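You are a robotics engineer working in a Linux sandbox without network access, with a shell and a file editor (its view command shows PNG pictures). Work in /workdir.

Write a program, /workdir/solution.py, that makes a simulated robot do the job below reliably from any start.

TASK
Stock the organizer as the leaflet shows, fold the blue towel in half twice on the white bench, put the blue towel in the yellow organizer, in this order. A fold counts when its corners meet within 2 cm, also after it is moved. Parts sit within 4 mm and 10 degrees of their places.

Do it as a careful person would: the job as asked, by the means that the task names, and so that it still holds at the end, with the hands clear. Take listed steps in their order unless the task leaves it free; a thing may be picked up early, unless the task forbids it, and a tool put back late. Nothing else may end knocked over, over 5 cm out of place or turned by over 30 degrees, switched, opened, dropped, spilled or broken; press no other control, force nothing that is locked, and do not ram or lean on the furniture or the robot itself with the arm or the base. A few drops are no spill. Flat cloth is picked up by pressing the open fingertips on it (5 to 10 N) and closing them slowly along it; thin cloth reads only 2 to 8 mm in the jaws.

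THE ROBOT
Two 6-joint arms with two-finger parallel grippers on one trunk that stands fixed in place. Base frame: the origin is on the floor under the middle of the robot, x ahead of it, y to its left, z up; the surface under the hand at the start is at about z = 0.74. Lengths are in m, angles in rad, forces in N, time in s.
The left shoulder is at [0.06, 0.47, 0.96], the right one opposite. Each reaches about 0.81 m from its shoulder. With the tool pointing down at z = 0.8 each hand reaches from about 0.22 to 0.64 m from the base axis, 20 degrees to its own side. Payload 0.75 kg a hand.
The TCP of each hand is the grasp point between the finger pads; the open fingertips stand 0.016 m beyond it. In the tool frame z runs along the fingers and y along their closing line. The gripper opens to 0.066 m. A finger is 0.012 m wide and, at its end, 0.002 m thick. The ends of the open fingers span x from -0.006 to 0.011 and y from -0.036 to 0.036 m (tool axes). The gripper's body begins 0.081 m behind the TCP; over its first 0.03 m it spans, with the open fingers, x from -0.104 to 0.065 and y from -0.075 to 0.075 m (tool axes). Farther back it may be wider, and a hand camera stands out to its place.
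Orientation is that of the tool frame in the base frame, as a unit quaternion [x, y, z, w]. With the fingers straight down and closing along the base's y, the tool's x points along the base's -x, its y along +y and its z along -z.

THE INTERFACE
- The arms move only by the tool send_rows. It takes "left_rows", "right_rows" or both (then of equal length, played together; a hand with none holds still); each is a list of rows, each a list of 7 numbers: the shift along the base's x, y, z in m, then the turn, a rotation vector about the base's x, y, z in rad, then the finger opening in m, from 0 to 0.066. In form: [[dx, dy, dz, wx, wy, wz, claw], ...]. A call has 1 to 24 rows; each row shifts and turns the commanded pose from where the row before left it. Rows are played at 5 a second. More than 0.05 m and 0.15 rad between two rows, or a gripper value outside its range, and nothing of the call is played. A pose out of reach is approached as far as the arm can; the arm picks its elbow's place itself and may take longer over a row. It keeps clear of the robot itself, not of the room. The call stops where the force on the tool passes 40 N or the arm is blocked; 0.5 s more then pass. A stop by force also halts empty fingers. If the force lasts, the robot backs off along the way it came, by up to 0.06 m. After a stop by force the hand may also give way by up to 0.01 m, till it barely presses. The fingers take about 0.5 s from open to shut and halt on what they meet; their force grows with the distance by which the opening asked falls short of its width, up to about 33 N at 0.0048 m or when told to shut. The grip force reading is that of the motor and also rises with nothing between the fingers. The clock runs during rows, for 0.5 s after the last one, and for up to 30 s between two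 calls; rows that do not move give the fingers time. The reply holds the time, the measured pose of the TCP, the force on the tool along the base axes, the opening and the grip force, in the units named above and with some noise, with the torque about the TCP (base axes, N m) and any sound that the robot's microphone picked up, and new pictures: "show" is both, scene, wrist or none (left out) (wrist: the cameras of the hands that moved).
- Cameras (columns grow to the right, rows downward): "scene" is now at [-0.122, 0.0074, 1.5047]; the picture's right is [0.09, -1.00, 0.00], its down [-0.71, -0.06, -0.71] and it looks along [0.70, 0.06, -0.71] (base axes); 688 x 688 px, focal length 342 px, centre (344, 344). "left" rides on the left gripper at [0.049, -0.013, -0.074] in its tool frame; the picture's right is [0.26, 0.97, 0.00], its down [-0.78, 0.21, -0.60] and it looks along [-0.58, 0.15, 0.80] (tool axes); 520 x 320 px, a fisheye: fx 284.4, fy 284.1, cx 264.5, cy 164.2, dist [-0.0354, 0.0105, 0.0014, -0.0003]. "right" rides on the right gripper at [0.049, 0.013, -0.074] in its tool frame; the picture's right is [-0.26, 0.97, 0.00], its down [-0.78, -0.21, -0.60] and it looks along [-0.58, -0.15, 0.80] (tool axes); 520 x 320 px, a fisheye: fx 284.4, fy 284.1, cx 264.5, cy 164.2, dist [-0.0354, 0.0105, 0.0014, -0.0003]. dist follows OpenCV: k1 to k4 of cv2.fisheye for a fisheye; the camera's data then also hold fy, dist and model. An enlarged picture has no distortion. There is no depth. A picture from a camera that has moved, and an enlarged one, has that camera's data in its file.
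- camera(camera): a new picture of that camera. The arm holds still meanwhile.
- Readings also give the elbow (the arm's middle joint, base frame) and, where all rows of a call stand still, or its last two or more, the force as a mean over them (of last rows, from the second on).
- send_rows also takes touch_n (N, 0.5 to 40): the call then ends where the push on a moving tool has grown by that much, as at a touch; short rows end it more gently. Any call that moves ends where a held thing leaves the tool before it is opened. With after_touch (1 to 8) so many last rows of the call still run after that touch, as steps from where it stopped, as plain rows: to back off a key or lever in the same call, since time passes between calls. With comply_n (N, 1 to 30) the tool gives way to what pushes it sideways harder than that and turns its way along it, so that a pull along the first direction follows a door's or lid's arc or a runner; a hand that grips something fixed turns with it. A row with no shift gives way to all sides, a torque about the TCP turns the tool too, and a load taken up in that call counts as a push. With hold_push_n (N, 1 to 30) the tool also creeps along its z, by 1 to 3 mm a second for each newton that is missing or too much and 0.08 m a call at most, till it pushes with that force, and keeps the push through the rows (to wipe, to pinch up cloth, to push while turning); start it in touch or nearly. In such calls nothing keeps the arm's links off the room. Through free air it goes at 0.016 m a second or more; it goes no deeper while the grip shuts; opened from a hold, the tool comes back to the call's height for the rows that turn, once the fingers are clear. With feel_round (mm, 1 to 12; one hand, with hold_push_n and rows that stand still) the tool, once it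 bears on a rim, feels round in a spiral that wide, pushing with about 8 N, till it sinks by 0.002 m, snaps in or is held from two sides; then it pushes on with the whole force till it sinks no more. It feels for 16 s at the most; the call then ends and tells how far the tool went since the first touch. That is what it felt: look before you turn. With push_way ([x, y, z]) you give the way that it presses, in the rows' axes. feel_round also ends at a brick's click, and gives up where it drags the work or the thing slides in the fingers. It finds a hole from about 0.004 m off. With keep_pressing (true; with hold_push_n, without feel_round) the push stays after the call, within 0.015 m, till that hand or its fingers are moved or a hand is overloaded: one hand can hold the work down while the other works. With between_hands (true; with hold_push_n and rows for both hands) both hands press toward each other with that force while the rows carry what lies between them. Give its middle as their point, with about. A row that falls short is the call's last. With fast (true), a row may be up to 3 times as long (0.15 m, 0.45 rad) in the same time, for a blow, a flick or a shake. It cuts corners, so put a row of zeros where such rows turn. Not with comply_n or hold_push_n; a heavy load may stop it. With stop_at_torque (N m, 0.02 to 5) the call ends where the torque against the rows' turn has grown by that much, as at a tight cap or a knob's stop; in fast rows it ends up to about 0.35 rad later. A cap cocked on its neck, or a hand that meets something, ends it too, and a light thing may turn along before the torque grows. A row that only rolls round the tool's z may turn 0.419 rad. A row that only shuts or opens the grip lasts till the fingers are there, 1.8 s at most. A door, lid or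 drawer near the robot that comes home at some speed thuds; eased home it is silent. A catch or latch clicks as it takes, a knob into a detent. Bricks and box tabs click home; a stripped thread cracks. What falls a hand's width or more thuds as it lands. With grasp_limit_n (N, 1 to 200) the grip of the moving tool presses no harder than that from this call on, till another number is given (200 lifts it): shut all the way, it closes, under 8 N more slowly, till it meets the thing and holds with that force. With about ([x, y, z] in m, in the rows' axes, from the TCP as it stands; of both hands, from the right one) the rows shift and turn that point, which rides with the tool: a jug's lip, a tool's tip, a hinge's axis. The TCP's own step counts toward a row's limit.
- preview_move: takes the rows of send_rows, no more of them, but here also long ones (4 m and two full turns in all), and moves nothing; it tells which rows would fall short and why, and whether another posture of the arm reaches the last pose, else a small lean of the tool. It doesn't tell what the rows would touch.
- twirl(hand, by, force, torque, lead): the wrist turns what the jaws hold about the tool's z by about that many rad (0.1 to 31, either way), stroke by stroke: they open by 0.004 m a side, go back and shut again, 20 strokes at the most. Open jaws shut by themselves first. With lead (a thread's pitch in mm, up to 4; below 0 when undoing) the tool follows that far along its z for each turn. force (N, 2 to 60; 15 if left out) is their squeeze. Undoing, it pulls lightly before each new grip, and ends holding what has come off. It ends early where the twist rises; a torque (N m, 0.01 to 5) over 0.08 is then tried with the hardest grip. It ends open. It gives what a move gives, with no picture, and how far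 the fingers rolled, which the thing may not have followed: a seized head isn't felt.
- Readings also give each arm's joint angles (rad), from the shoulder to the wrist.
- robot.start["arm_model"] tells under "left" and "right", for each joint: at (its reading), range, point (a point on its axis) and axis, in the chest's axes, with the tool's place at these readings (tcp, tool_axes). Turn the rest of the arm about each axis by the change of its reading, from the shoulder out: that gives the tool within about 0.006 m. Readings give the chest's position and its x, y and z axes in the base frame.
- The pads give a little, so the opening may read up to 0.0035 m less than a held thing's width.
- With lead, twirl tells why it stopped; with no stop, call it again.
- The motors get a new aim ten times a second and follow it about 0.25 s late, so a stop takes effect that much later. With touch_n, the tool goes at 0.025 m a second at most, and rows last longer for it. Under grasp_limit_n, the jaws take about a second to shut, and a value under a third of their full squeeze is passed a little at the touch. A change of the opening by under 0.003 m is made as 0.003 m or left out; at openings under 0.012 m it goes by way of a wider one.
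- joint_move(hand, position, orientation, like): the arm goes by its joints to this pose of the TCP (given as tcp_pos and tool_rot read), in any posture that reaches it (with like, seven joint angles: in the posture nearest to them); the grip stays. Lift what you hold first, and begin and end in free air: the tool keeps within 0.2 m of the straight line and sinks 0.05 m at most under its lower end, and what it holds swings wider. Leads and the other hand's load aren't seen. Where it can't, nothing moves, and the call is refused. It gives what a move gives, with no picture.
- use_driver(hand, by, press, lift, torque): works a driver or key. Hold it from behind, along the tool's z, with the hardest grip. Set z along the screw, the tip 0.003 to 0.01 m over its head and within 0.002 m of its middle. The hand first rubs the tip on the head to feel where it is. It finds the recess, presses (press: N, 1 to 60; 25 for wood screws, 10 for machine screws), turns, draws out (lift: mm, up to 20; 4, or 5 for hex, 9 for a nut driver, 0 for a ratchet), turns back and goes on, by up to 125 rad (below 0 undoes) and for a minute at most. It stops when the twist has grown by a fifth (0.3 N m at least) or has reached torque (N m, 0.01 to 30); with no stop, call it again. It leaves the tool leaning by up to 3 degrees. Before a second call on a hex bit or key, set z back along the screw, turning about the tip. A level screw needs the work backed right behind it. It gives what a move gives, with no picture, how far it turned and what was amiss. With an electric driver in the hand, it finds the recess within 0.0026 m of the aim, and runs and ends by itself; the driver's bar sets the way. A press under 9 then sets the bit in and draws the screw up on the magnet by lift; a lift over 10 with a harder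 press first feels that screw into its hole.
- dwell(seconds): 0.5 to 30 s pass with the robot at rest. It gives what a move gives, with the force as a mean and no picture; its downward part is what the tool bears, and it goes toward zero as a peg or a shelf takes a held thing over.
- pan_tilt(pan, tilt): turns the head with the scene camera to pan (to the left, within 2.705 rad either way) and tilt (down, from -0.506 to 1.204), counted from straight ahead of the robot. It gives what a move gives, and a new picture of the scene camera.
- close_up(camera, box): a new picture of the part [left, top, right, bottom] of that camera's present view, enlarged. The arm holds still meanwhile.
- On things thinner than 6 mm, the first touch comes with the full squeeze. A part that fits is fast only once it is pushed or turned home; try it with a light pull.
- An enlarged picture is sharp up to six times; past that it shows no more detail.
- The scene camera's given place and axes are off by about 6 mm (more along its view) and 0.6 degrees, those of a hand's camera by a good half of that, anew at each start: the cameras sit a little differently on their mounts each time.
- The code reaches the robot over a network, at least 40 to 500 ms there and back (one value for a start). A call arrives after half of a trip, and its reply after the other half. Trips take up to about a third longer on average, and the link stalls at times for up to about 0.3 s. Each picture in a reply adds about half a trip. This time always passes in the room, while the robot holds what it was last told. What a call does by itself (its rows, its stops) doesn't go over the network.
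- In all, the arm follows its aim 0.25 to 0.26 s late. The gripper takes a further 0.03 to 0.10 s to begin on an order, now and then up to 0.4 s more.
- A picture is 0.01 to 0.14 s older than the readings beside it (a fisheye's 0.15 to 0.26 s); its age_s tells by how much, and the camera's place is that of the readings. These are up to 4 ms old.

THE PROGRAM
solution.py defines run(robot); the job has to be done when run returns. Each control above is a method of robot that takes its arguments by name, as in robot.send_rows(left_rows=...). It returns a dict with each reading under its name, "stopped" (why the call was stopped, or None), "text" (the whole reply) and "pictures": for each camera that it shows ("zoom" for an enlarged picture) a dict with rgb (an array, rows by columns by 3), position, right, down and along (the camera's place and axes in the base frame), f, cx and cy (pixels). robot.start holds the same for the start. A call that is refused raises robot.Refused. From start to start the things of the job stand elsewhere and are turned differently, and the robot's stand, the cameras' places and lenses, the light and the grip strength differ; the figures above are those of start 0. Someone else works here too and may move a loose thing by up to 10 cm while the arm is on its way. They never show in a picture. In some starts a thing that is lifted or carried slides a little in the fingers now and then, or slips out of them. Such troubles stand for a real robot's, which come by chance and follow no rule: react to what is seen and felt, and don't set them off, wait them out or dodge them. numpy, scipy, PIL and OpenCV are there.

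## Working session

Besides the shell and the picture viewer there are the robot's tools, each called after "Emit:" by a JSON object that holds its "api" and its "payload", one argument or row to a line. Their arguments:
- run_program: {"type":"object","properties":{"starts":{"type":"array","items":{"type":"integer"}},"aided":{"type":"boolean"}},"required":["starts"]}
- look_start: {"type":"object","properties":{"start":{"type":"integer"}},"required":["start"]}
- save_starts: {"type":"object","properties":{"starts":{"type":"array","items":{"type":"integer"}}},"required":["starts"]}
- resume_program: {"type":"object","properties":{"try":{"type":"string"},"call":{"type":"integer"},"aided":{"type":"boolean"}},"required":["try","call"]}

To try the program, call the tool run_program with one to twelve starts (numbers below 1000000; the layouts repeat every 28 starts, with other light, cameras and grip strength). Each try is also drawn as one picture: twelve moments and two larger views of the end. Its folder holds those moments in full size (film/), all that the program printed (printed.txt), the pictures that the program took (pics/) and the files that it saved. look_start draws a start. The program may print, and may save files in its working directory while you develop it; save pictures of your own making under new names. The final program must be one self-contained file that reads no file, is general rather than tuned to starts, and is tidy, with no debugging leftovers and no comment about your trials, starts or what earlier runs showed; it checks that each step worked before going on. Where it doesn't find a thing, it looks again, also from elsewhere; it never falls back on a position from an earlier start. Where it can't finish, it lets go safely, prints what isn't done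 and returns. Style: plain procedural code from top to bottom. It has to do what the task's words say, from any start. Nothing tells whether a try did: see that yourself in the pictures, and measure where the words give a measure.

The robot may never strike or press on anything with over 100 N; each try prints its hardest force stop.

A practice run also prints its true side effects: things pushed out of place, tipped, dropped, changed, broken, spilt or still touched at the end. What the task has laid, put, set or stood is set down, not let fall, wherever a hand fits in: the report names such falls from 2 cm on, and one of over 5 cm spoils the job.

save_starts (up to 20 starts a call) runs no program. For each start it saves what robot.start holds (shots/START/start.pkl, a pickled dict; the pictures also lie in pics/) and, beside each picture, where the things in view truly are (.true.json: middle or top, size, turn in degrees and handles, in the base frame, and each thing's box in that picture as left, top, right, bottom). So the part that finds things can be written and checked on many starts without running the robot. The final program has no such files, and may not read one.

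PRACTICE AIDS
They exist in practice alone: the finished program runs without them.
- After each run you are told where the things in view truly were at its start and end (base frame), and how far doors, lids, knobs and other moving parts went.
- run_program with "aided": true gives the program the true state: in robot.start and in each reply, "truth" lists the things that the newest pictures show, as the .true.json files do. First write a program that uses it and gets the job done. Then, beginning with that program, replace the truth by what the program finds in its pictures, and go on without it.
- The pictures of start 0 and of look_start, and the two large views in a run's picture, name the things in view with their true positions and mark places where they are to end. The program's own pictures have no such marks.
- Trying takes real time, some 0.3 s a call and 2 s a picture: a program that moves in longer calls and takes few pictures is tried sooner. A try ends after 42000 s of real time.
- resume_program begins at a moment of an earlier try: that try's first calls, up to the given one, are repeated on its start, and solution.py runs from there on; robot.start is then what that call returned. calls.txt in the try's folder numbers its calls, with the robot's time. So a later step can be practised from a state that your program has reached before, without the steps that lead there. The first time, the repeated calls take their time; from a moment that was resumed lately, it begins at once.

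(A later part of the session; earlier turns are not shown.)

```bash
cd /workdir; cat dev/p6_fold.py dev/p4_slide.py; cat dev/e28.py dev/x_towel.py
```

```text
# ---------------------------------------------------------------- folding the towel

# By the number of layers: how far from its sides the towel is pinched, and how far the hands part again as it hangs.
INSET, TAUT = {1: 0.016, 2: 0.02}, {1: 0.01, 2: 0.003}


def lies_as(outline, shares):
    """The corners of the towel, if it lies flat with these shares of its sides ahead and across. Else None."""
    corners, missing, crooked = fit_sides(outline)
    log('   fit', shares, corners is not None and (mm(side_lengths(corners)), mm(missing), mm(crooked), mm(corners[0])))
    if crooked < 0.008 and missing.max() < 0.016:
        for sides in (SIDES[::-1], SIDES):
            if np.abs(side_lengths(corners) - np.tile((sides * shares)[::-1], 2) - 0.003).max() < 0.0135:
                return corners
    return None


def folded_once(robot):
    """The corners of the towel, if it lies folded in half with its ends meeting at the near side. Else None."""
    corners = lies_as(look_at_towel(robot), [0.5, 1])
    return corners if corners is not None and all(norm(spread_at(robot, corners, k)) < 0.015 for k in (0, 3)) else None


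def folded_twice(robot):
    """Whether the towel lies folded in four with its corners meeting at the near left. Halves that lie askew widen the near side."""
    corners = lies_as(look_at_towel(robot), [0.5, 0.5])
    if corners is None:
        return False
    near, _, far, _ = side_lengths(corners)
    return norm(np.maximum(spread_at(robot, corners, 3), [near - far, 0])) < 0.0175


def side_grip(hand, point, along, opening, lean=0):
    """A hand's pinch on this point near the towel's side. Or None."""
    for yaw in bearing(-SIDE[hand] * along) + SIDE[hand] * np.array([0, 0.15, 0.3]):
        pose = level_tips(hand, at(point, CLOTH + 0.001), yaw, lean, 0.95)
        if pose is not None:
            return {'pose': pose, 'yaw': yaw, 'lean': np.arcsin(pose[1][:2, 2] @ heading(yaw)), 'opening': opening, 'drift': (0, 0)}
    return None


def flat_half(outline):
    """If the towel is spread and its near or far half lies flat: the middles of its sides, its length and its breadth. Else None."""
    corners = sorted(outline_corners(outline), key=lambda corner: corner['point'][0])
    for pair in ({'right': right, 'left': left} for right in corners for left in corners if left is not right):
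        length, breadth = SIDES[::-1] if edge_length(pair) < 0.309 else SIDES
        inward = frame_of(pair)[1] * np.sign(frame_of(pair)[1] @ (centre_of(outline) - pair['right']['point']))
        within = length / 2 + 0.02 - (outline - pair['right']['point']) @ inward
        if (abs(turn_for(pair)) > 0.5 or abs(edge_length(pair) - breadth + 0.002) > 0.012 or within.min() > 0.065 - length / 2
                or area_of(outline) < (0.87 if inward[0] > 0 else 0.96) * SIDES.prod()):
            continue
        half = outline[within > 0]
        found, missing, crooked = fit_sides(np.vstack([half, half + 2 * within[within > 0, None] * inward]))
        ends = [0, 3] if inward[0] > 0 else [1, 2]
        log('   half', ends, mm(edge_length(pair)), crooked < 1 and (mm(missing[ends]), mm(crooked)), mm(np.ptp(within)))
        if crooked < 0.0075 and missing[ends].max() < 0.02:
            for hand, point in zip(('right', 'left'), found[ends]):
                side = outline[np.argmin(norm(outline - point - length / 2 * inward))]
                pair[hand] = {'point': point + (length / 2 + 0.002) * unit(side - point)}
            return pair, length, breadth
    return None


def middle_grips(pair, layers):
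    """Both hands' pinches on the line between two points of the towel's sides. Or None."""
    along, ahead = frame_of(pair)
    nearer = {'left': 0.001, 'right': 0.001 if layers == 1 else np.interp(edge_length(pair), [0.148, 0.16], [0.003, -0.003])}
    for leans in ([(0, 0)], [(0.25, 0.6), (0.25, 0.72), (0.35, 0.72)])[layers - 1]:
        grips = {hand: side_grip(hand, pair[hand]['point'] - SIDE[hand] * INSET[layers] * along - nearer[hand] * ahead, along, 0.05, lean)
                 for hand, lean in zip(('left', 'right'), leans)}
        if all(grips.values()) and hands_gap(grips['left']['pose'], grips['right']['pose']) > 0.02:
            return grips
    return None


def fold_across(robot, pair, length, layers):
    """Lifts the towel by the line between the middles of its sides and lays both halves down with their ends toward the robot.
    Tells whether it did."""
    along, grips = frame_of(pair)[0], middle_grips(pair, layers)
    for hand, camera in hover(robot, grips).items():
        beyond = edge_in(camera, pair[hand]['point'], bearing(SIDE[hand] * along), CLOTH + 0.002 * (hand == 'right' and layers == 2))
        shift, (position, axes) = np.clip(beyond or 0, -0.006, 0.012) * SIDE[hand] * along, grips[hand]['pose']
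        pair[hand]['point'], grips[hand]['pose'] = pair[hand]['point'] + shift, (position + at(shift, 0), axes)
        dump(camera, 'side_' + hand[0]); log('   side edge', hand, beyond and mm(beyond), mm(pair[hand]['point']))
    if layers == 2: log('  first', gathers(True))  #dev
    if layers == 1:
        gather(robot, grips, 12)
    if (layers == 2 and not gather_twofold(robot, grips)) or not all(map(holds_cloth, ARM)):
        let_go(robot, [hand for hand in ARM if 'tip' in ARM[hand]], 0.05)
        return False
    if layers == 2: log('  gathered', gathers())  #dev
    log('   middle', layers, *[mm(tips(hand) - at(pair[hand]['point'], BENCH)) for hand in ARM], [round(float(ARM[hand]['lean']), 2) for hand in ARM], mm(span()), mm(edge_length(pair)), [ARM[hand]['width'] for hand in ARM])
    peek(robot, 'pinched', list(ARM) if layers > 1 else (), at_=at((pair['left']['point'] + pair['right']['point']) / 2, CLOTH), half=0.2)
    lay_by_crease(robot, pair, edge_length(pair) - 2 * INSET[layers] + TAUT[layers], length / 2 - 0.005, 0.45 * (layers - 1))
    return True


def lay_by_crease(robot, pair, width, hang, pitch):
    """Lifts the towel, which the hands hold so wide apart on the crease between two points, and lays it down with its ends toward the robot."""
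    along, y = frame_of(pair)[0], fold_corner()[1] + edge_length(pair) / 2
    ends, end = {hand: tips(hand)[:2] + SIDE[hand] * along * (width - span()) / 2 for hand in ARM}, near_edge(y) + 0.03 + hang
    held = lead_cloth(robot, {hand: [[*ends[hand], BENCH + z, bearing(-SIDE[hand] * along)] for z in (0.04, hang + 0.015)] for hand in ARM}, 0.025)
    log('    span', mm(span()), mm(width), ARM['left']['width'])
    peek(robot, 'hang', at_=at((ends['left'] + ends['right']) / 2, 0.83), half=0.2)
    if not held or not lay_over_edge(robot, hang, width, y, end, pitch):
        return drop_out(robot)
    peek(robot, 'landed', at_=np.array([end - 0.08, y, 0.75]), half=0.2)
    open_along(robot, np.array([1, 0]))
    leave_cloth(robot, list(ARM))
    TOWEL.update(middle=np.array([end - hang / 2, y]), loose=np.pi)


def open_along(robot, way):
    """Opens both hands while they go on a little way, which leaves the cloth lying."""
    send(robot, {hand: [(share * at(0.012 * way, 0.004), DOWN) for share in (0, 0.2, 0.6, 1, 1)] for hand in ARM},
         {hand: [0.012, 0.035, 0.05, 0.06] for hand in ARM})


def curling(hand, point, inward, side, bite, roll, lean=0):
    """The grip on an edge: the finger on one side rests on the towel, the other comes up to it along the bench. Or None."""
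    yaw, opening = wrap(bearing(inward) - side * np.pi / 2), bite + 0.014
    pose = level_tips(hand, at(point + (bite - opening / 2) * inward, CLOTH + 0.001), yaw, lean, 0.95)
    return pose and {'pose': rolled(pose, yaw, side * roll), 'yaw': yaw, 'lean': np.arcsin(pose[1][:2, 2] @ heading(yaw)), 'opening': opening,
                     'drift': opening / 2 * inward}


def side_middles(corners):
    return {'right': {'point': corners[:2].mean(0)}, 'left': {'point': corners[2:].mean(0)}}


def fold_again(robot, corners, length, breadth):
    """Turns the folded towel so that its open side faces left, and folds it across. Tells whether it did."""
    axis = bearing(corners[3] + corners[2] - corners[0] - corners[1])
    for _ in range(4):
        if abs(axis) > 0.3 or middle_grips(side_middles(corners), 2) is None:
            if not wheel(robot, corners.mean(0), axis, 0.1, fold_corner() + [length / 2 - 0.03, breadth / 2 - 0.005], -axis - 0.03):
                return False
            TOWEL['loose'] = np.pi / 2
        elif fold_across(robot, side_middles(corners), length, 2):
            return True
        corners = lies_as(look_at_towel(robot), [1, 0.5])
        snap('turned'); log('  TURNED', true_gaps(), corners is not None)
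        if corners is None:
            break
        axis = bearing(corners[1] + corners[2] - corners[0] - corners[3])
    return False


def open_towel(robot, outline, state):
    """Does one thing toward laying the towel flat: spreads it from two corners, pulls it in, drags it by a corner or shakes it out."""
    (score, pair), folded = best_pair(outline), TOWEL['loose'] is not None
    enough = 0.28 * 0.7 ** len(state['drags']) * np.interp(area_of(outline) / SIDES.prod(), [0.55, 0.8], [1, 0.3])
    state['tries'] += 1
    if score < 0.28 and np.sum(outline[:, 0] < TOP['edges'][0] + 0.012) > 12 and state['pulls'] < 2:
        snap('pull %.2f' % score)
        state['pulls'] += 1
        if pull_in(robot, outline):
            return
    drag = plan_drag(outline, state['drags']) if score < enough and not folded else None
    if state['tries'] > 7 + 3 * (score > 0.4) or (drag is None and score < 0.06):
        snap('shake %.2f' % score)
        shake_out(robot, outline)
        state.update(drags=[], tries=0, pulls=0)
    elif drag is not None:
        snap('drag %.2f' % score, [(drag['corner']['point'], drag['end'])])
        if not drag_towel(robot, drag):
            return
        state['drags'] = [(rot_z(drag['turn'])[:2, :2] @ way, 0.6 * weight) for way, weight in state['drags'] + [(-unit(drag['body']), 1.6)]]
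    else:
        snap('pair %.2f' % score, [(pair['right']['point'], pair['left']['point'])])
        if not spread_towel(robot, pair, take_top_corner if folded else take_corner):
            return
        state.update(drags=[], pulls=0)
    TOWEL['missed'].clear()


def fold_towel(robot):
    """Opens the towel and folds it twice, till the folds come out right. Tells whether they did."""
    state, failed = {'drags': [], 'tries': 0, 'pulls': 0}, 0
    while TOWEL['steps'] < 110:
        TOWEL['steps'] += 1
        outline = look_at_towel(robot)
        log('LOOK', 'area %.2f' % (area_of(outline) / SIDES.prod()))
        flat = flat_half(outline)
        if flat is None or middle_grips(flat[0], 1) is None or failed > 1:
            failed = 0
            open_towel(robot, outline, state)
            continue
        snap('fold')
        if not fold_across(robot, *flat[:2], 1):
            failed += 1
            continue
        state.update(tries=0)
        half = folded_once(robot)
        snap('F1'); log('FOLD1', true_gaps(), half is not None)
        if half is not None and fold_again(robot, half, flat[2], flat[1] / 2):
            good = folded_twice(robot)
            snap('F2'); log('FOLD2', spread4(), true_gaps(), good)
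            if good:
                return True
    return False


# ---------------------------------------------------------------- putting the towel away

TRAY, HALF_TRAY = np.array([0.055, 0]), np.array([0.106, 0.123])


def tray_entry():
    """The heading over the tray's nearest free wall, and how far that wall is from the tray's middle."""
    walls = ((-np.pi / 2, HALF_TRAY[1]), (np.pi, HALF_TRAY[0]), (np.pi / 2, HALF_TRAY[1]))
    return min(((wrap(ORGANIZER['pose'][2] + way), half) for way, half in walls), key=lambda wall: abs(wall[0] + np.pi / 2))


def turn_to(robot, outline, front, goal, place):
    """Shoves the folded towel to a place, with the side that faces the heading front toward the heading goal.
    Returns its outline and that side's heading."""
    for _ in range(3):
        middle, _, _, angle = box_of(outline)
        front += wrap(4 * (angle - front)) / 4
        turn = wrap(goal - front)
        if abs(turn) < 0.22 and norm(place - middle) < 0.035:
            break
        if not any(shove(robot, middle, middle + share * (place - middle), turn) for share in (1, 0.7, 0.4, 0)):
            shove(robot, middle, place, 0)
            turn = 0
        outline, front = look_at_towel(robot), front + turn
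        log('  TURNED', true_gaps(), box_of(outline))
    return outline, front + wrap(4 * (box_of(outline)[3] - front)) / 4


def crease_grip(point, front, bite=0.02):
    return curling('right', point, -heading(front), 1, bite, 0.2)


def take_crease(robot, outline, front):
    """Takes the folded towel by the very edge of the crease that faces this heading. Tells whether it holds it."""
    middle, way = box_of(outline)[0], heading(front)
    point = middle + ((outline - middle) @ way)[np.abs(cross(way, outline - middle)) < 0.01].max() * way
    for bite in (0.02, 0.027):
        grip = crease_grip(point, front, bite)
        beyond = grip and edge_in(hover(robot, {'right': grip})['right'], point, front, CLOTH + 0.005)
        log('   crease', beyond)
        point = point + (beyond or 0) * way
        grip = crease_grip(point, front, bite)
        if beyond is not None and grip and close_on_cloth(robot, {'right': grip}, 8, 0.006):
            return True
    return False


def draw_into_tray(robot, depth):
    """Draws the held towel, which is so deep, over the wall into the tray and lets go."""
    (entry, half), tray = tray_entry(), on_organizer(TRAY + [0.012, 0], 0)[:2]
    peek(robot, 'T1', ['right'])
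    end = min(depth / 2 - 0.01, half - 0.045)
    stations = ((-half - 0.027, 0.8), (-0.05, 0.8), (end, 0.78), (end, FLOOR + 0.014))
    lead_cloth(robot, {'right': [[*tips('right')[:2], 0.785, ARM['right']['yaw']]]
                       + [[*(tray + along * heading(entry)), z, entry + np.pi / 2] for along, z in stations]}, 0.02)
    peek(robot, 'T3', ['right'])
    let_go(robot, ['right'], 0.036)
    TOWEL.update(middle=tray, loose=entry + 3 * np.pi / 4)


def beyond_tray(outline):
    """How far the outline reaches over the tray's walls."""
    return (np.abs(in_organizer(outline) - TRAY) - HALF_TRAY).max()


def put_towel_in(robot):
    """Puts the folded towel, whose last crease faces ahead, in the tray. Tells whether it lies within the walls."""
    front, outline = 0, look_at_towel(robot)
    for _ in range(6):
        (entry, half), tray, middle = tray_entry(), on_organizer(TRAY, 0)[:2], box_of(outline)[0]
        if beyond_tray(outline) < 0.006:
            return True
        if beyond_tray(middle[None]) < -0.03:
            shove(robot, middle, tray, 0, FLOOR + 0.002)
        else:
            if organizer_gap(outline).min() > -0.02:
                place = tray - (half + 0.125) * heading(entry)
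                while crease_grip(place + 0.11 * heading(entry) + [0.02, 0.02], entry) is None and place[0] > 0.4:
                    place = place - [0.01, 0]
                outline, front = turn_to(robot, outline, front, entry, place)
                snap('staged')
                TOWEL['loose'] = front + 3 * np.pi / 4
            front += wrap(4 * (box_of(outline)[3] - front)) / 4
            if take_crease(robot, outline, front):
                draw_into_tray(robot, np.ptp(outline @ heading(front)))
        outline = look_at_towel(robot)
        snap('T', mid=(0.52, -0.15)); log('PUT', true_gaps(), box_of(outline), mm(beyond_tray(outline)))
    return beyond_tray(outline) < 0.006


def folded_in_tray(robot):
    """Whether the towel's corners still meet."""
    outline = look_at_towel(robot)
    corners = fit_sides(outline)[0]
    if corners is None or not 0.85 < area_of(outline) / SIDES.prod() * 4 < 1.2:
        return False
    return norm(spread_at(robot, corners, np.argmax(corners @ heading(TOWEL['loose'])), FLOOR + 0.002)) < 0.0195


# ---------------------------------------------------------------- making room on the bench

ASIDE = {'left': (np.array([0.3, 0.6, 0.93]), tool(0.3)), 'right': (np.array([0.27, -0.47, 0.97]), tool(0.3))}
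EASY_REACH = 0.56            # a more stretched arm reads its own friction as a high force
SPIN = 0.028                 # pushed this far (m) beside its centre of mass, the organizer turns by 1 rad per m


def cross(a, b):
    return a[..., 0] * b[..., 1] - a[..., 1] * b[..., 0]


def low_tip(axes):
    """The lowest point of the fingertips, in the tool's axes."""
    return np.stack(np.broadcast_arrays(0.002 + 0.006 * np.clip(-axes[..., 2, 0] / 0.1, -1, 1), 0, TIP), -1)


def strain(hand, positions, axes):
    return np.maximum(norm(positions - HAND * axes[..., 2] - SHOULDER[hand]) - EASY_REACH, 0)


def stand_aside(robot):
    """Takes the empty hands out of the scene camera's view of the bench's middle."""
    for _ in range(2):
        paths = {}
        for hand in ARM:
            position, axes = tcp(hand)
            if norm(position - ASIDE[hand][0]) > 0.04 and 'tip' not in ARM[hand]:
                clear = position + max(0.92 - position[2], 0) * (UP - 0.5 * axes[:, 2] * [1, 1, 0]), axes
                paths[hand] = line(hand, (position, axes), clear, 0.048) + line(hand, clear, ASIDE[hand], 0.048)
        if paths:
            follow(robot, paths)


def organizer_weight():
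    """The organizer's centre of mass, in its own axes."""
    seated = in_state('seated')
    masses = np.array([0.5] + [140 * nipple['radius'] * nipple['length'] for nipple in seated])
    return masses @ ([(-0.035, 0)] + [nipple['place'] for nipple in seated]) / masses.sum()


def possible_pushes():
    """Pushes with the open fingertips on each side of the organizer. Yields their poses and the organizer's along them."""
    weight, gone = organizer_weight(), np.arange(0, 0.42, 0.003)
    for side in np.arange(4) * np.pi / 2:
        normal, across = heading(side), heading(side + np.pi / 2)
        half = HALF_ORGANIZER @ np.abs(across) - 0.042
        for place in np.r_[np.linspace(-half, half, 9), weight @ across + np.array([-0.012, 0, 0.012])]:
            yaws = ORGANIZER['pose'][2] + gone * (weight @ across - place) / SPIN
            centres = on_organizer(weight, 0)[:2] + 0.003 * (np.cumsum(heading(yaws + side), 1).T - heading(yaws[0] + side))
            poses = np.column_stack([centres - rot_z(yaws)[:, :2, :2] @ weight, yaws])
            touches = on_organizer(place * across - HALF_ORGANIZER * normal, BENCH + 0.006, poses)
            steps = np.unique(np.searchsorted(np.cumsum(norm(np.diff(touches, axis=0))), np.arange(0, 0.4, 0.014))[:-1])
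            for lean in (0.5, 0.8):
                axes = tool(yaws[steps] + side, lean)
                yield touches[steps] - np.einsum('nij,nj->ni', axes, low_tip(axes)), axes, poses[steps]


def best_push(cost):
    """The hand and the path of the push that lowers a cost of the organizer's pose the most, or None."""
    corners, heights = organizer_corners(), widened(height_map(), 0.004)
    room = min(leaflet_gap(corners).min() - 0.005, 0.015), min(bench_margin(corners).min() - 0.003, -0.03)
    best = (cost(ORGANIZER['pose'][None])[0] - 0.012, None)
    for positions, axes, poses in possible_pushes():
        corners, start = organizer_corners(poses), positions[0] - 0.022 * unit(axes[0, :, 2] * [1, 1, 0])
        doubt = 0.025 * np.abs(poses[:, 2] - poses[0, 2])
        free = (leaflet_gap(corners).min(1) > room[0] + doubt) & (bench_margin(corners).min(1) > room[1] + doubt)
        crowded = max(sunk(heights, gripper_points(OPEN), start, axes[0]), 0)
        for hand in ARM:
            fine = np.cumprod(free & reaches(hand, positions, axes) & reaches(hand, start, axes[0])) > 0
            costs = cost(poses) + doubt + 0.3 * (strain(hand, positions, axes) + crowded) + 10 * ~fine
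            if costs.min() < best[0] and leaflet_gap(start - 0.15 * axes[0, :, 2]) > 0.06:
                best = (costs.min(), (hand, [(start, axes[0])] + list(zip(positions, axes))[:np.argmin(costs) + 1], poses[np.argmin(costs)]))
    return best[1]


def find_organizer_again(robot, near):
    stand_aside(robot)
    for half in (0.3, 0.45):
        pose = find_organizer(scene_look(robot, near, half))
        if pose is not None:
            return place_organizer(pose)
    raise GiveUp('the organizer is not to be seen')


def slide_organizer(robot, cost, enough, tries):
    """Pushes the organizer till the cost of its pose is low enough. Returns the poses that it was pushed from."""
    left_behind = []
    for _ in range(tries):
        push = best_push(cost) if cost(ORGANIZER['pose'][None])[0] > enough else None
        if push is None:
            break
        hand, path, expected = push
        if travel(robot, hand, path[0], height_map(), grip=OPEN):
            left_behind.append(ORGANIZER['pose'])
            follow(robot, {hand: path[1:]})
            log('  pushed', hand, mm(tcp(hand)[0] - path[0][0]), mm(tcp(hand)[0] - path[-1][0]), ARM[hand]['force'])
            position, axes = tcp(hand)
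            move(robot, hand, position - 0.025 * axes[:, 2], axes)
        before = ORGANIZER['pose']  #dev
        find_organizer_again(robot, (ORGANIZER['pose'][:2] + expected[:2]) / 2)
        log('  slid', mm(ORGANIZER['pose'] - before), 'of', mm(expected - before), 'now', ORGANIZER['pose'], 'left', mm(organizer_corners()[:, 1].max()))
    return left_behind


def make_room(robot):
    """Slides the organizer to the right, so that both hands reach the free part of the bench. Returns the way back."""
    def cost(poses):
        in_the_way = np.maximum(organizer_corners(poses)[..., 1].max(1) + 0.09, 0)
        too_far = np.maximum(poses[:, 0] + TRAY[0] * np.cos(poses[:, 2]) - 0.57, 0)
        return in_the_way * (1 + np.abs(wrap(4 * poses[:, 2])) / 3) + 0.5 * too_far

    return slide_organizer(robot, cost, 0.05, 5)[::-1]


def slide_back(robot, way_back):
    """Slides the organizer back through these poses. Tells whether it ends near the last."""
    for goal in way_back:
        def cost(poses):
            return norm(poses[:, :2] - goal[:2]) + 0.12 * np.abs(wrap(poses[:, 2] - goal[2]))

        slide_organizer(robot, cost, 0.03, 4 if goal is way_back[-1] else 1)
    return not way_back or cost(ORGANIZER['pose'][None])[0] < 0.05

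def run(robot):
    begin(robot); LIMIT[0] = TRUTH['time'] + 560; k = (0, 1, 2, 3, 4, 6, 7, 8, 9, 13, 21, 23).index(start_no())
    log('PAR', PAR)
    try:
        look_over_bench(robot); back = make_room(robot)
        for n in NIPPLES: n.update(state='seated', middle=seat_of(n), axis=UP)
        TOP['towel'] = False; TOP['heights'] = widened(height_map(), 0.012)
        while fold_towel(robot):
            if LIMIT[0] - TRUTH['time'] < 60: LIMIT[0] = TRUTH['time'] + 60
            ok = put_towel_in(robot); log('IN', ok, spread4()); corner_dumps(robot, 'Tc')
            inspect(robot, tc().mean(0)[:2], bearing(TOWEL['middle'] - tc().mean(0)[:2]), 'T', ['right', 'left'])
    except GiveUp as e: log('GIVEUP', e)
    look_away(robot)

def mm(v, d=0): return ((np.asarray(v) * 1e3).round(d) if d else (np.asarray(v) * 1e3).round().astype(int)).ravel().tolist()
OFFS = []
def tc(): return corners() + (at(np.median(OFFS, 0), 0) if OFFS else 0)
def learn_offset(outline):
    C = outline_corners(outline)
    for p in corners():
        c = min(C, key=lambda c: norm(c['point'] - p[:2]))
        if p[2] < 0.7425 and abs(c['angle'] - 1.57) < 0.3 and norm(c['point'] - p[:2]) < 0.018: OFFS.append(c['point'] - 0.001 * c['inward'] - p[:2])
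def nearest_true(p):
    if 'blue towel' not in TRUTH: return ''
    k = np.argmin(norm(tc() - p)); return 'c%d%s' % (k, str(mm(tc()[k] - p)).replace(' ', ''))
def true_gaps():
    if 'blue towel' not in TRUTH: return ''
    T = tc(); return ' '.join('%d-%d%s' % (j, i, str(mm(T[j] - T[i])).replace(' ', '')) for i in range(4) for j in range(4) if (T[i][2], i) < (T[j][2], j) and norm(T[i] - T[j]) < 0.07)
def snap(tag,arrows=(),mid=(0.52,0.2),half=0.33):
    cam=TOWEL['camera']; g=level_grid(mid,half,0.001,0.743); im=sample(cam,g)[::-1,::-1,::-1].copy()
    px=lambda q:(int((mid[1]+half-q[1])*1e3),int((mid[0]+half-q[0])*1e3)); T=TRUTH.get('blue towel')
    for k,p in enumerate(tc() if T else []):
        u=px(on_level(cam['pos'],unit(p-cam['pos']),0.743))
        cv2.circle(im,u,3,(0,0,255),1); cv2.putText(im,'%d:%d'%(k,round((p[2]-0.74)*1e3)),(u[0]+5,u[1]),0,0.7,(0,0,255),2)
    for a,b in arrows: cv2.arrowedLine(im,px(a),px(b),(0,160,0),2,tipLength=0.08)
    cv2.putText(im,'s%d.%d %s'%(start_no(),SHOT[0],tag),(5,36),0,1.2,(0,100,0),3)
    cv2.imwrite('top%02d.png'%SHOT[0],im); dump(cam,tag,'top%02d.pkl'%SHOT[0]); SHOT[0]+=1
    log('TOP',SHOT[0]-1,tag,T and T['lies_open'],T and mm(tc()))
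def dump(cam,tag,fn=None,**more):
    if fn is None: fn='w%03d_%s.pkl'%(KEPT[0],tag); KEPT[0]+=1
    T=TRUTH.get('blue towel')
    pickle.dump(dict(more,arm={h:{k:v for k,v in ARM[h].items() if k in ('tip','yaw','lean','pitch','inner','grip','slack')} for h in ARM},cam=cam,tag=tag,truth=T,tc=T and tc(),top={k:v for k,v in TOP.items() if k not in ("towel","heights")},org=dict(ORGANIZER),leaf=dict(LEAFLET),pose={h:tcp(h) for h in ARM},tips={h:tips(h) for h in ARM if 'tip' in ARM[h]}),open(fn,'wb'))
def wide(robot, tag, z=0.9):
    cam = scene_zoom(robot, at(fold_corner() + [0.07, 0.16], z), 0.25); dump(cam, tag); log('  ', tag, mm(tc()) if 'blue towel' in TRUTH else '', [ARM[h]['width'] for h in ARM], true_gaps())
```

```bash
cd /workdir; cat dev/x_resume.py dev/x_gath.py dev/x_par.py | cut -c1-260; cat dev/t27.py | head -40; for s in 0 1 2 3 4 6 7 8 9 13 21 23; do echo "== $s"; grep -E "FOLD|PUT|^[0-9]+ IN|GIVEUP" runs/108_start$s/log.txt | cut -c1-170; done
```

```text
def resumed(robot, dumpfile):
    note(robot.start); note(robot.dwell(seconds=0.5))
    A,S,V=pickle.load(open('/workdir/cache/cal%d.pkl'%start_no(),'rb')); SCENE.update(S)
    for h in ARM: ARM[h]['error']=A[h]['error']; ARM[h]['fingers']=A[h]['fingers']; ARM[h]['grip']=min(ARM[h]['width'],OPEN)
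    SCENE['picture']=note(robot.camera(camera='scene'))['pictures']['scene']
    D=pickle.load(open('/workdir/runs/'+dumpfile,'rb')); TOP.update(D['top']); ORGANIZER.update(D['org']); LEAFLET.update(D['leaf'])
    WHITE.update(scene=white_of(SCENE['bench']), left=white_of(V['left']), right=white_of(V['right']))
    OFFS.append((D['tc'][0]-np.array(D['truth']['own_corners'])[0])[:2]); TOWEL['middle']=D['tc'].mean(0)[:2]
    for n in NIPPLES: n.update(state='seated', middle=seat_of(n), axis=UP)
    TOP['towel'] = False; TOP['heights'] = widened(height_map(), 0.012)
def peek(robot, tag, hands=(), half=0.2, at_=None):
    p = np.mean([tcp(h)[0] for h in hands], 0) - [0, 0, 0.03] if at_ is None else at_
    dump(scene_zoom(robot, p, half), tag + '_s')
    for h in hands: dump(hand_view(robot, h), tag + '_' + h[0])
    log('  ', tag, mm(tc()) if 'blue towel' in TRUTH else '', [ARM[h]['width'] for h in hands], true_gaps())
def tell(robot, corner, tag, hands):
    def rel(p): return str(mm((p[:2] - corner[:2]) @ rot_z(corner[2])[:2, :2]) + mm(p[2] - BENCH)).replace(' ', '')
    dump(scene_zoom(robot, on_organizer((-0.06, -0.07), CLOTH + 0.02, corner), 0.17), tag + '_s')
    for h in hands: dump(hand_view(robot, h), tag + '_' + h[0])
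    log('      ' + tag, *[rel(tips(h)) for h in ARM if 'tip' in ARM[h]], '|', *[rel(p) for p in (tc() if 'blue towel' in TRUTH else [])])
def spread4():
    if 'blue towel' not in TRUTH: return ''
    T = tc(); return 'MAX %d' % (1e3 * norm(T[:, None] - T).max())
def from_above(robot, outline, tag, hand='left'):
    middle = at(box_of(outline)[0], CLOTH); yaw = bearing(middle - SHOULDER[hand]); axes = tool(yaw, -0.3)
    mount = ARM[hand]['camera']; position = middle + [0, 0, 0.27] - 0.08 * at(heading(yaw), 0) - axes @ mount['pos']
    while not reaches(hand, position, axes) and position[0] > 0.2:
        position = position - 0.01 * at(heading(yaw), 0); axes = rot(-0.035 * at(heading(yaw + np.pi / 2), 0)) @ axes
    move(robot, hand, position, axes, 0.048, grip=OPEN); dump(hand_view(robot, hand), tag + '_above')
def look_away(robot): robot.pan_tilt(pan=0.0, tilt=-0.5)
def corner_dumps(robot, tag):
    if 'blue towel' not in TRUTH: return
    T = tc(); done = []
    for p in T[np.argsort(T[:, 2])]:
        if any(norm(p - q) < 0.1 for q in done): continue
        done.append(p); dump(scene_zoom(robot, at(p[:2] + 0.02 * unit(TOWEL['middle'] - p[:2]), CLOTH), 0.065), tag)
def pair_gap():
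    T = tc(); D = norm(T[:, None] - T) + np.eye(4); return D.min(1).max()
def inspect(robot, point, inward, tag, hands, side=False):
    for hand in hands:
        mount = ARM[hand]['camera']; P = at(point + 0.012 * heading(inward), CLOTH + 0.004); out = bearing(P - SHOULDER[hand]); opts = []
        for yaw in out + np.arange(-2.2, 2.21, 0.2):
            for lean in np.arange(-0.3, 0.71, 0.1):
                axes = tool(yaw, lean); pos = P - axes @ (mount['pos'] + 0.155 * rays(mount, np.array([264., 85])))
                if reaches(hand, pos, axes, 0.57) and pos[2] > BENCH + 0.06: opts.append((0.3 * abs(wrap(yaw - inward)) + abs(lean + 0.1), pos, axes))
        if not opts: continue
        _, pos, axes = min(opts, key=lambda o: o[0])
        move_through(robot, hand, [(at(pos, 0.9), axes), (pos, axes)], 0.048, grip=OPEN); dump(hand_view(robot, hand), tag + '_top')
        for k, (yaw, lean) in enumerate(((inward + 0.5, 0.85), (inward, 0.5)) if side else ()):
            axes = tool(yaw, lean); pos = at(point - 0.03 * heading(yaw), BENCH + 0.04)
            if reaches(hand, pos, axes): move(robot, hand, pos, axes, 0.048); dump(hand_view(robot, hand), tag + '_low%d' % k)
            else: log('   no low view', k)
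        return
def gathers(fresh=False):
    if fresh: ORDER.clear()
    T = tc(); near = sorted(np.argsort(T[:, 0])[:2], key=lambda k: T[k, 2]) if not ORDER else ORDER[0]
    if not ORDER:
        far = [k for k in range(4) if k not in near]; ORDER.extend([near, [[k for k in far if (k - n) % 2][0] for n in near]])
    return 'low %d top %d' % tuple(1e3 * norm(T[a] - T[b]) for a, b in zip(*ORDER)) + ' near%s far%s' % tuple(str(mm(T[o[1]] - T[o[0]])).replace(' ', '') for o in ORDER)
ORDER = []

VAR = ['']; PAR = dict(in1=(0.016, 0.016), in2=(0.02, 0.02), near1=(0.001, 0.001), near2=(0.001, -0.004), push1=12, push2=15, pr=19, in3=0.016, taut=(0.01, 0.003))
def pop():
    Q = json.load(open('/workdir/dev/queue.json'))
    if 'mock' not in os.getcwd(): json.dump(Q[1:], open('/workdir/dev/queue.json', 'w'))
    return Q[int(os.environ.get('V', 0))]
def show(robot, tag):
    outline = look_at_towel(robot); snap(tag); log(tag, spread4(), true_gaps(), box_of(outline)); return outline

def rect(x0, y0, x1, y1, turn=0):
    P = np.array([(x0, y0), (x1, y0), (x1, y1), (x0, y1)]); P = P.mean(0) + (P - P.mean(0)) @ rot_z(turn)[:2, :2].T
    return np.vstack([np.linspace(a, b, int(norm(a - b) / 0.002), endpoint=False) for a, b in zip(P, np.roll(P, -1, 0))])
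def run(robot):
    global look_at_towel, corner_in, shove, wheel, edge_in
    resumed(robot, '066_start0/top00.pkl'); D = pickle.load(open('/workdir/runs/066_start0/top00.pkl', 'rb'))
    for h in ARM: ARM[h]['camera'] = mounted(hand_view(robot, h), tcp(h))
    E = float(os.environ['E']); TOP['edges'] = TOP['edges'].copy(); TOP['edges'][0] = E; LEAFLET['pose'] = LEAFLET['pose'] + [max(E - 0.255, 0), 0, 0]
    for n in NIPPLES: n.update(state='seated', middle=seat_of(n), axis=UP)
    TOP['towel'] = False; TOP['heights'] = widened(height_map(), 0.012); global pair_gap; pair_gap = lambda: 0; PAR.update(open1=0.05,open2=0.058,push1=13,push2=20)
    b, l = np.roll(SIDES, int(os.environ['S'])); x, y = fold_corner(); S = {'now': rect(x, y, x + l, y + b)}
    def look_at_towel(robot):
        stand_aside(robot); TOWEL['camera'] = D['cam']; return S['now']
    _shove, _wheel = shove, wheel
    def shove(robot, point, end, turn, level=CLOTH):
        ok = _shove(robot, point, end, turn, level)
        if ok: S['now'] = end + (S['now'] - point) @ rot_z(turn)[:2, :2].T
        return ok
    def wheel(robot, middle, axis, half, place, turn):
        ok = _wheel(robot, middle, axis, half, place, turn); log('WHEEL', ok)
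        if ok: S['now'] = place + (S['now'] - middle) @ rot_z(turn)[:2, :2].T
        return ok
    def after(name, now):
        f = globals()[name]
        def g(*a, **k): log('==', name); r = f(*a, **k); S['now'] = now(); return r
        globals()[name] = g
    _fa = fold_across; global_ = globals()
    def fa(robot, pair, length, layers):
        log('== fold', layers); r = _fa(robot, pair, length, layers); m = TOWEL['middle']; w = edge_length(pair)
        S['now'] = rect(m[0] - length / 4, m[1] - w / 2, m[0] + length / 4, m[1] + w / 2); return r
    global_['fold_across'] = fa
    after('draw_into_tray', lambda: rect(0.48, -0.31, 0.65, -0.16))
    corner_in = lambda cam, corner, w=0: corner['point'] + 0.002
    edge_in = lambda *a: 0.002
    for take in (take_corner, take_top_corner):
        log('== spread', spread_towel(robot, best_pair(S['now'])[1], take), mm(tcp('right')[0])); look_at_towel(robot)
    log('FOLDED', fold_towel(robot)); log('PUT', put_towel_in(robot)); inspect(robot, np.array([0.48, -0.16]), -0.8, 'T', ['right', 'left']); log('UNDO'); open_towel(robot, S['now'], {'drags': [], 'tries': 0, 'pulls': 0, 'way': 1})
_fo = follow
def follow(robot, paths, grip=None, **o):
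== 0
164 FOLD1 1-2[-5,4,1] 0-3[-3,2,2] True
243 FOLD2 MAX 13 1-0[0,9,4] 2-0[-4,6,2] 3-0[-9,0,1] 1-2[4,3,2] 1-3[9,9,3] 2-3[5,6,1] True
298 PUT 1-0[2,10,4] 2-0[-1,9,2] 3-0[-5,11,1] 1-2[3,1,2] 1-3[7,-1,3] 2-3[4,-2,1] (array([ 0.5471, -0.2431]), 0.17043636739253998, 0.1541411131620407, np.float64(0.40721743
298 IN True MAX 12
568 GIVEUP time limit
== 1
180 FOLD1 1-2[-3,8,1] 0-3[2,7,2] True
260 FOLD2 MAX 156 1-0[-27,-14,0] False
437 FOLD1 0-1[-3,-1,2] 3-2[-4,-4,1] True
513 FOLD2 MAX 21 0-1[0,9,1] 0-2[1,21,2] 1-2[1,12,1] 3-2[12,7,0] 0-3[-11,14,2] 1-3[-11,5,1] False
572 GIVEUP time limit
== 2
237 FOLD1 1-2[-11,-9,7] 0-3[-3,-5,1] True
372 FOLD2 MAX 46 0-1[-43,-18,2] 2-1[-39,-15,0] 3-1[-41,-22,1] 0-2[-4,-3,2] 3-2[-2,-7,1] 0-3[-2,4,1] True
425 PUT 3-0[-4,-5,0] 0-1[-15,15,2] 2-1[-11,9,1] 3-1[-19,10,2] 0-2[-4,6,1] 3-2[-8,1,1] (array([ 0.5328, -0.2449]), 0.1714506894350052, 0.1541759967803955, np.float64(0.384
425 IN True MAX 21
571 GIVEUP time limit
== 3
207 FOLD1 0-1[1,1,6] 3-2[-3,-8,1] True
296 FOLD2 MAX 21 0-1[0,2,5] 2-1[3,-19,3] 3-1[11,-15,0] 0-2[-3,21,2] 0-3[-11,17,5] 2-3[-8,-4,3] False
568 GIVEUP time limit
== 4
376 FOLD1 1-2[-1,9,2] 0-3[-2,4,4] True
450 FOLD2 MAX 36 1-0[-3,29,0] 2-0[-25,21,0] 3-0[-12,-6,0] 2-1[-22,-8,0] 3-1[-9,-35,0] 3-2[13,-27,0] False
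568 GIVEUP time limit
== 6
523 FOLD1 1-0[-17,-12,3] 3-2[6,19,11] True
573 GIVEUP time limit
== 7
237 FOLD1 1-0[-4,-5,3] 2-3[-8,-8,3] True
567 GIVEUP time limit
== 8
204 FOLD1 1-2[-4,0,1] 0-3[-1,0,3] True
286 FOLD2 MAX 22 1-0[-19,-11,3] 2-0[-16,-10,2] 3-0[-13,-3,0] 1-2[-3,-1,1] 1-3[-6,-8,3] 2-3[-3,-7,2] True
353 PUT 1-0[-10,8,5] 2-0[-10,7,3] 3-0[-3,5,0] 1-2[0,1,2] 1-3[-7,3,5] 2-3[-7,2,3] (array([ 0.5318, -0.2439]), 0.1761656254529953, 0.15668298304080963, np.float64(0.2328737
353 IN True MAX 13
570 GIVEUP time limit
== 9
182 FOLD1 0-1[0,4,1] 3-2[0,0,2] True
267 FOLD2 MAX 31 0-1[20,24,1] 2-1[20,24,0] 0-2[0,0,1] 0-3[-2,3,3] 1-3[-22,-21,2] 2-3[-2,3,2] True
322 PUT 1-0[-19,3,2] 2-0[10,-9,0] 1-2[-29,12,2] 0-3[-8,10,2] 1-3[-27,13,4] 2-3[2,1,2] (array([ 0.5083, -0.2051]), 0.17555399239063263, 0.15417729318141937, np.float64(1.7
322 IN True MAX 31
569 GIVEUP time limit
== 13
451 FOLD1 0-1[2,-1,9] 3-2[-3,2,1] True
538 FOLD2 MAX 180 3-0[-6,1,2] False
574 GIVEUP time limit
== 21
270 FOLD1 3-0[7,0,0] 1-2[-5,2,12] True
344 FOLD2 MAX 25 1-0[-20,-9,12] 2-0[-14,-9,0] 3-0[-11,-7,0] 1-2[-6,0,12] 3-2[3,2,0] 1-3[-9,-2,12] True
392 PUT 1-0[-10,6,11] 2-0[-10,4,1] 3-0[-4,0,1] 1-2[0,2,10] 3-2[6,-4,0] 1-3[-6,6,10] (array([ 0.6673, -0.2546]), 0.18475815653800964, 0.15752843022346497, np.float64(0.463
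392 IN True MAX 16
566 GIVEUP time limit
== 23
212 FOLD1 0-1[-2,6,12] 3-2[2,-4,2] True
283 FOLD2 MAX 49 0-1[36,34,4] 2-1[18,14,3] 3-1[23,12,1] 0-2[18,20,1] 0-3[13,22,3] 2-3[-5,2,2] False
558 FOLD1 1-0[-1,-12,10] 2-3[-4,0,3] True
570 GIVEUP time limit
```

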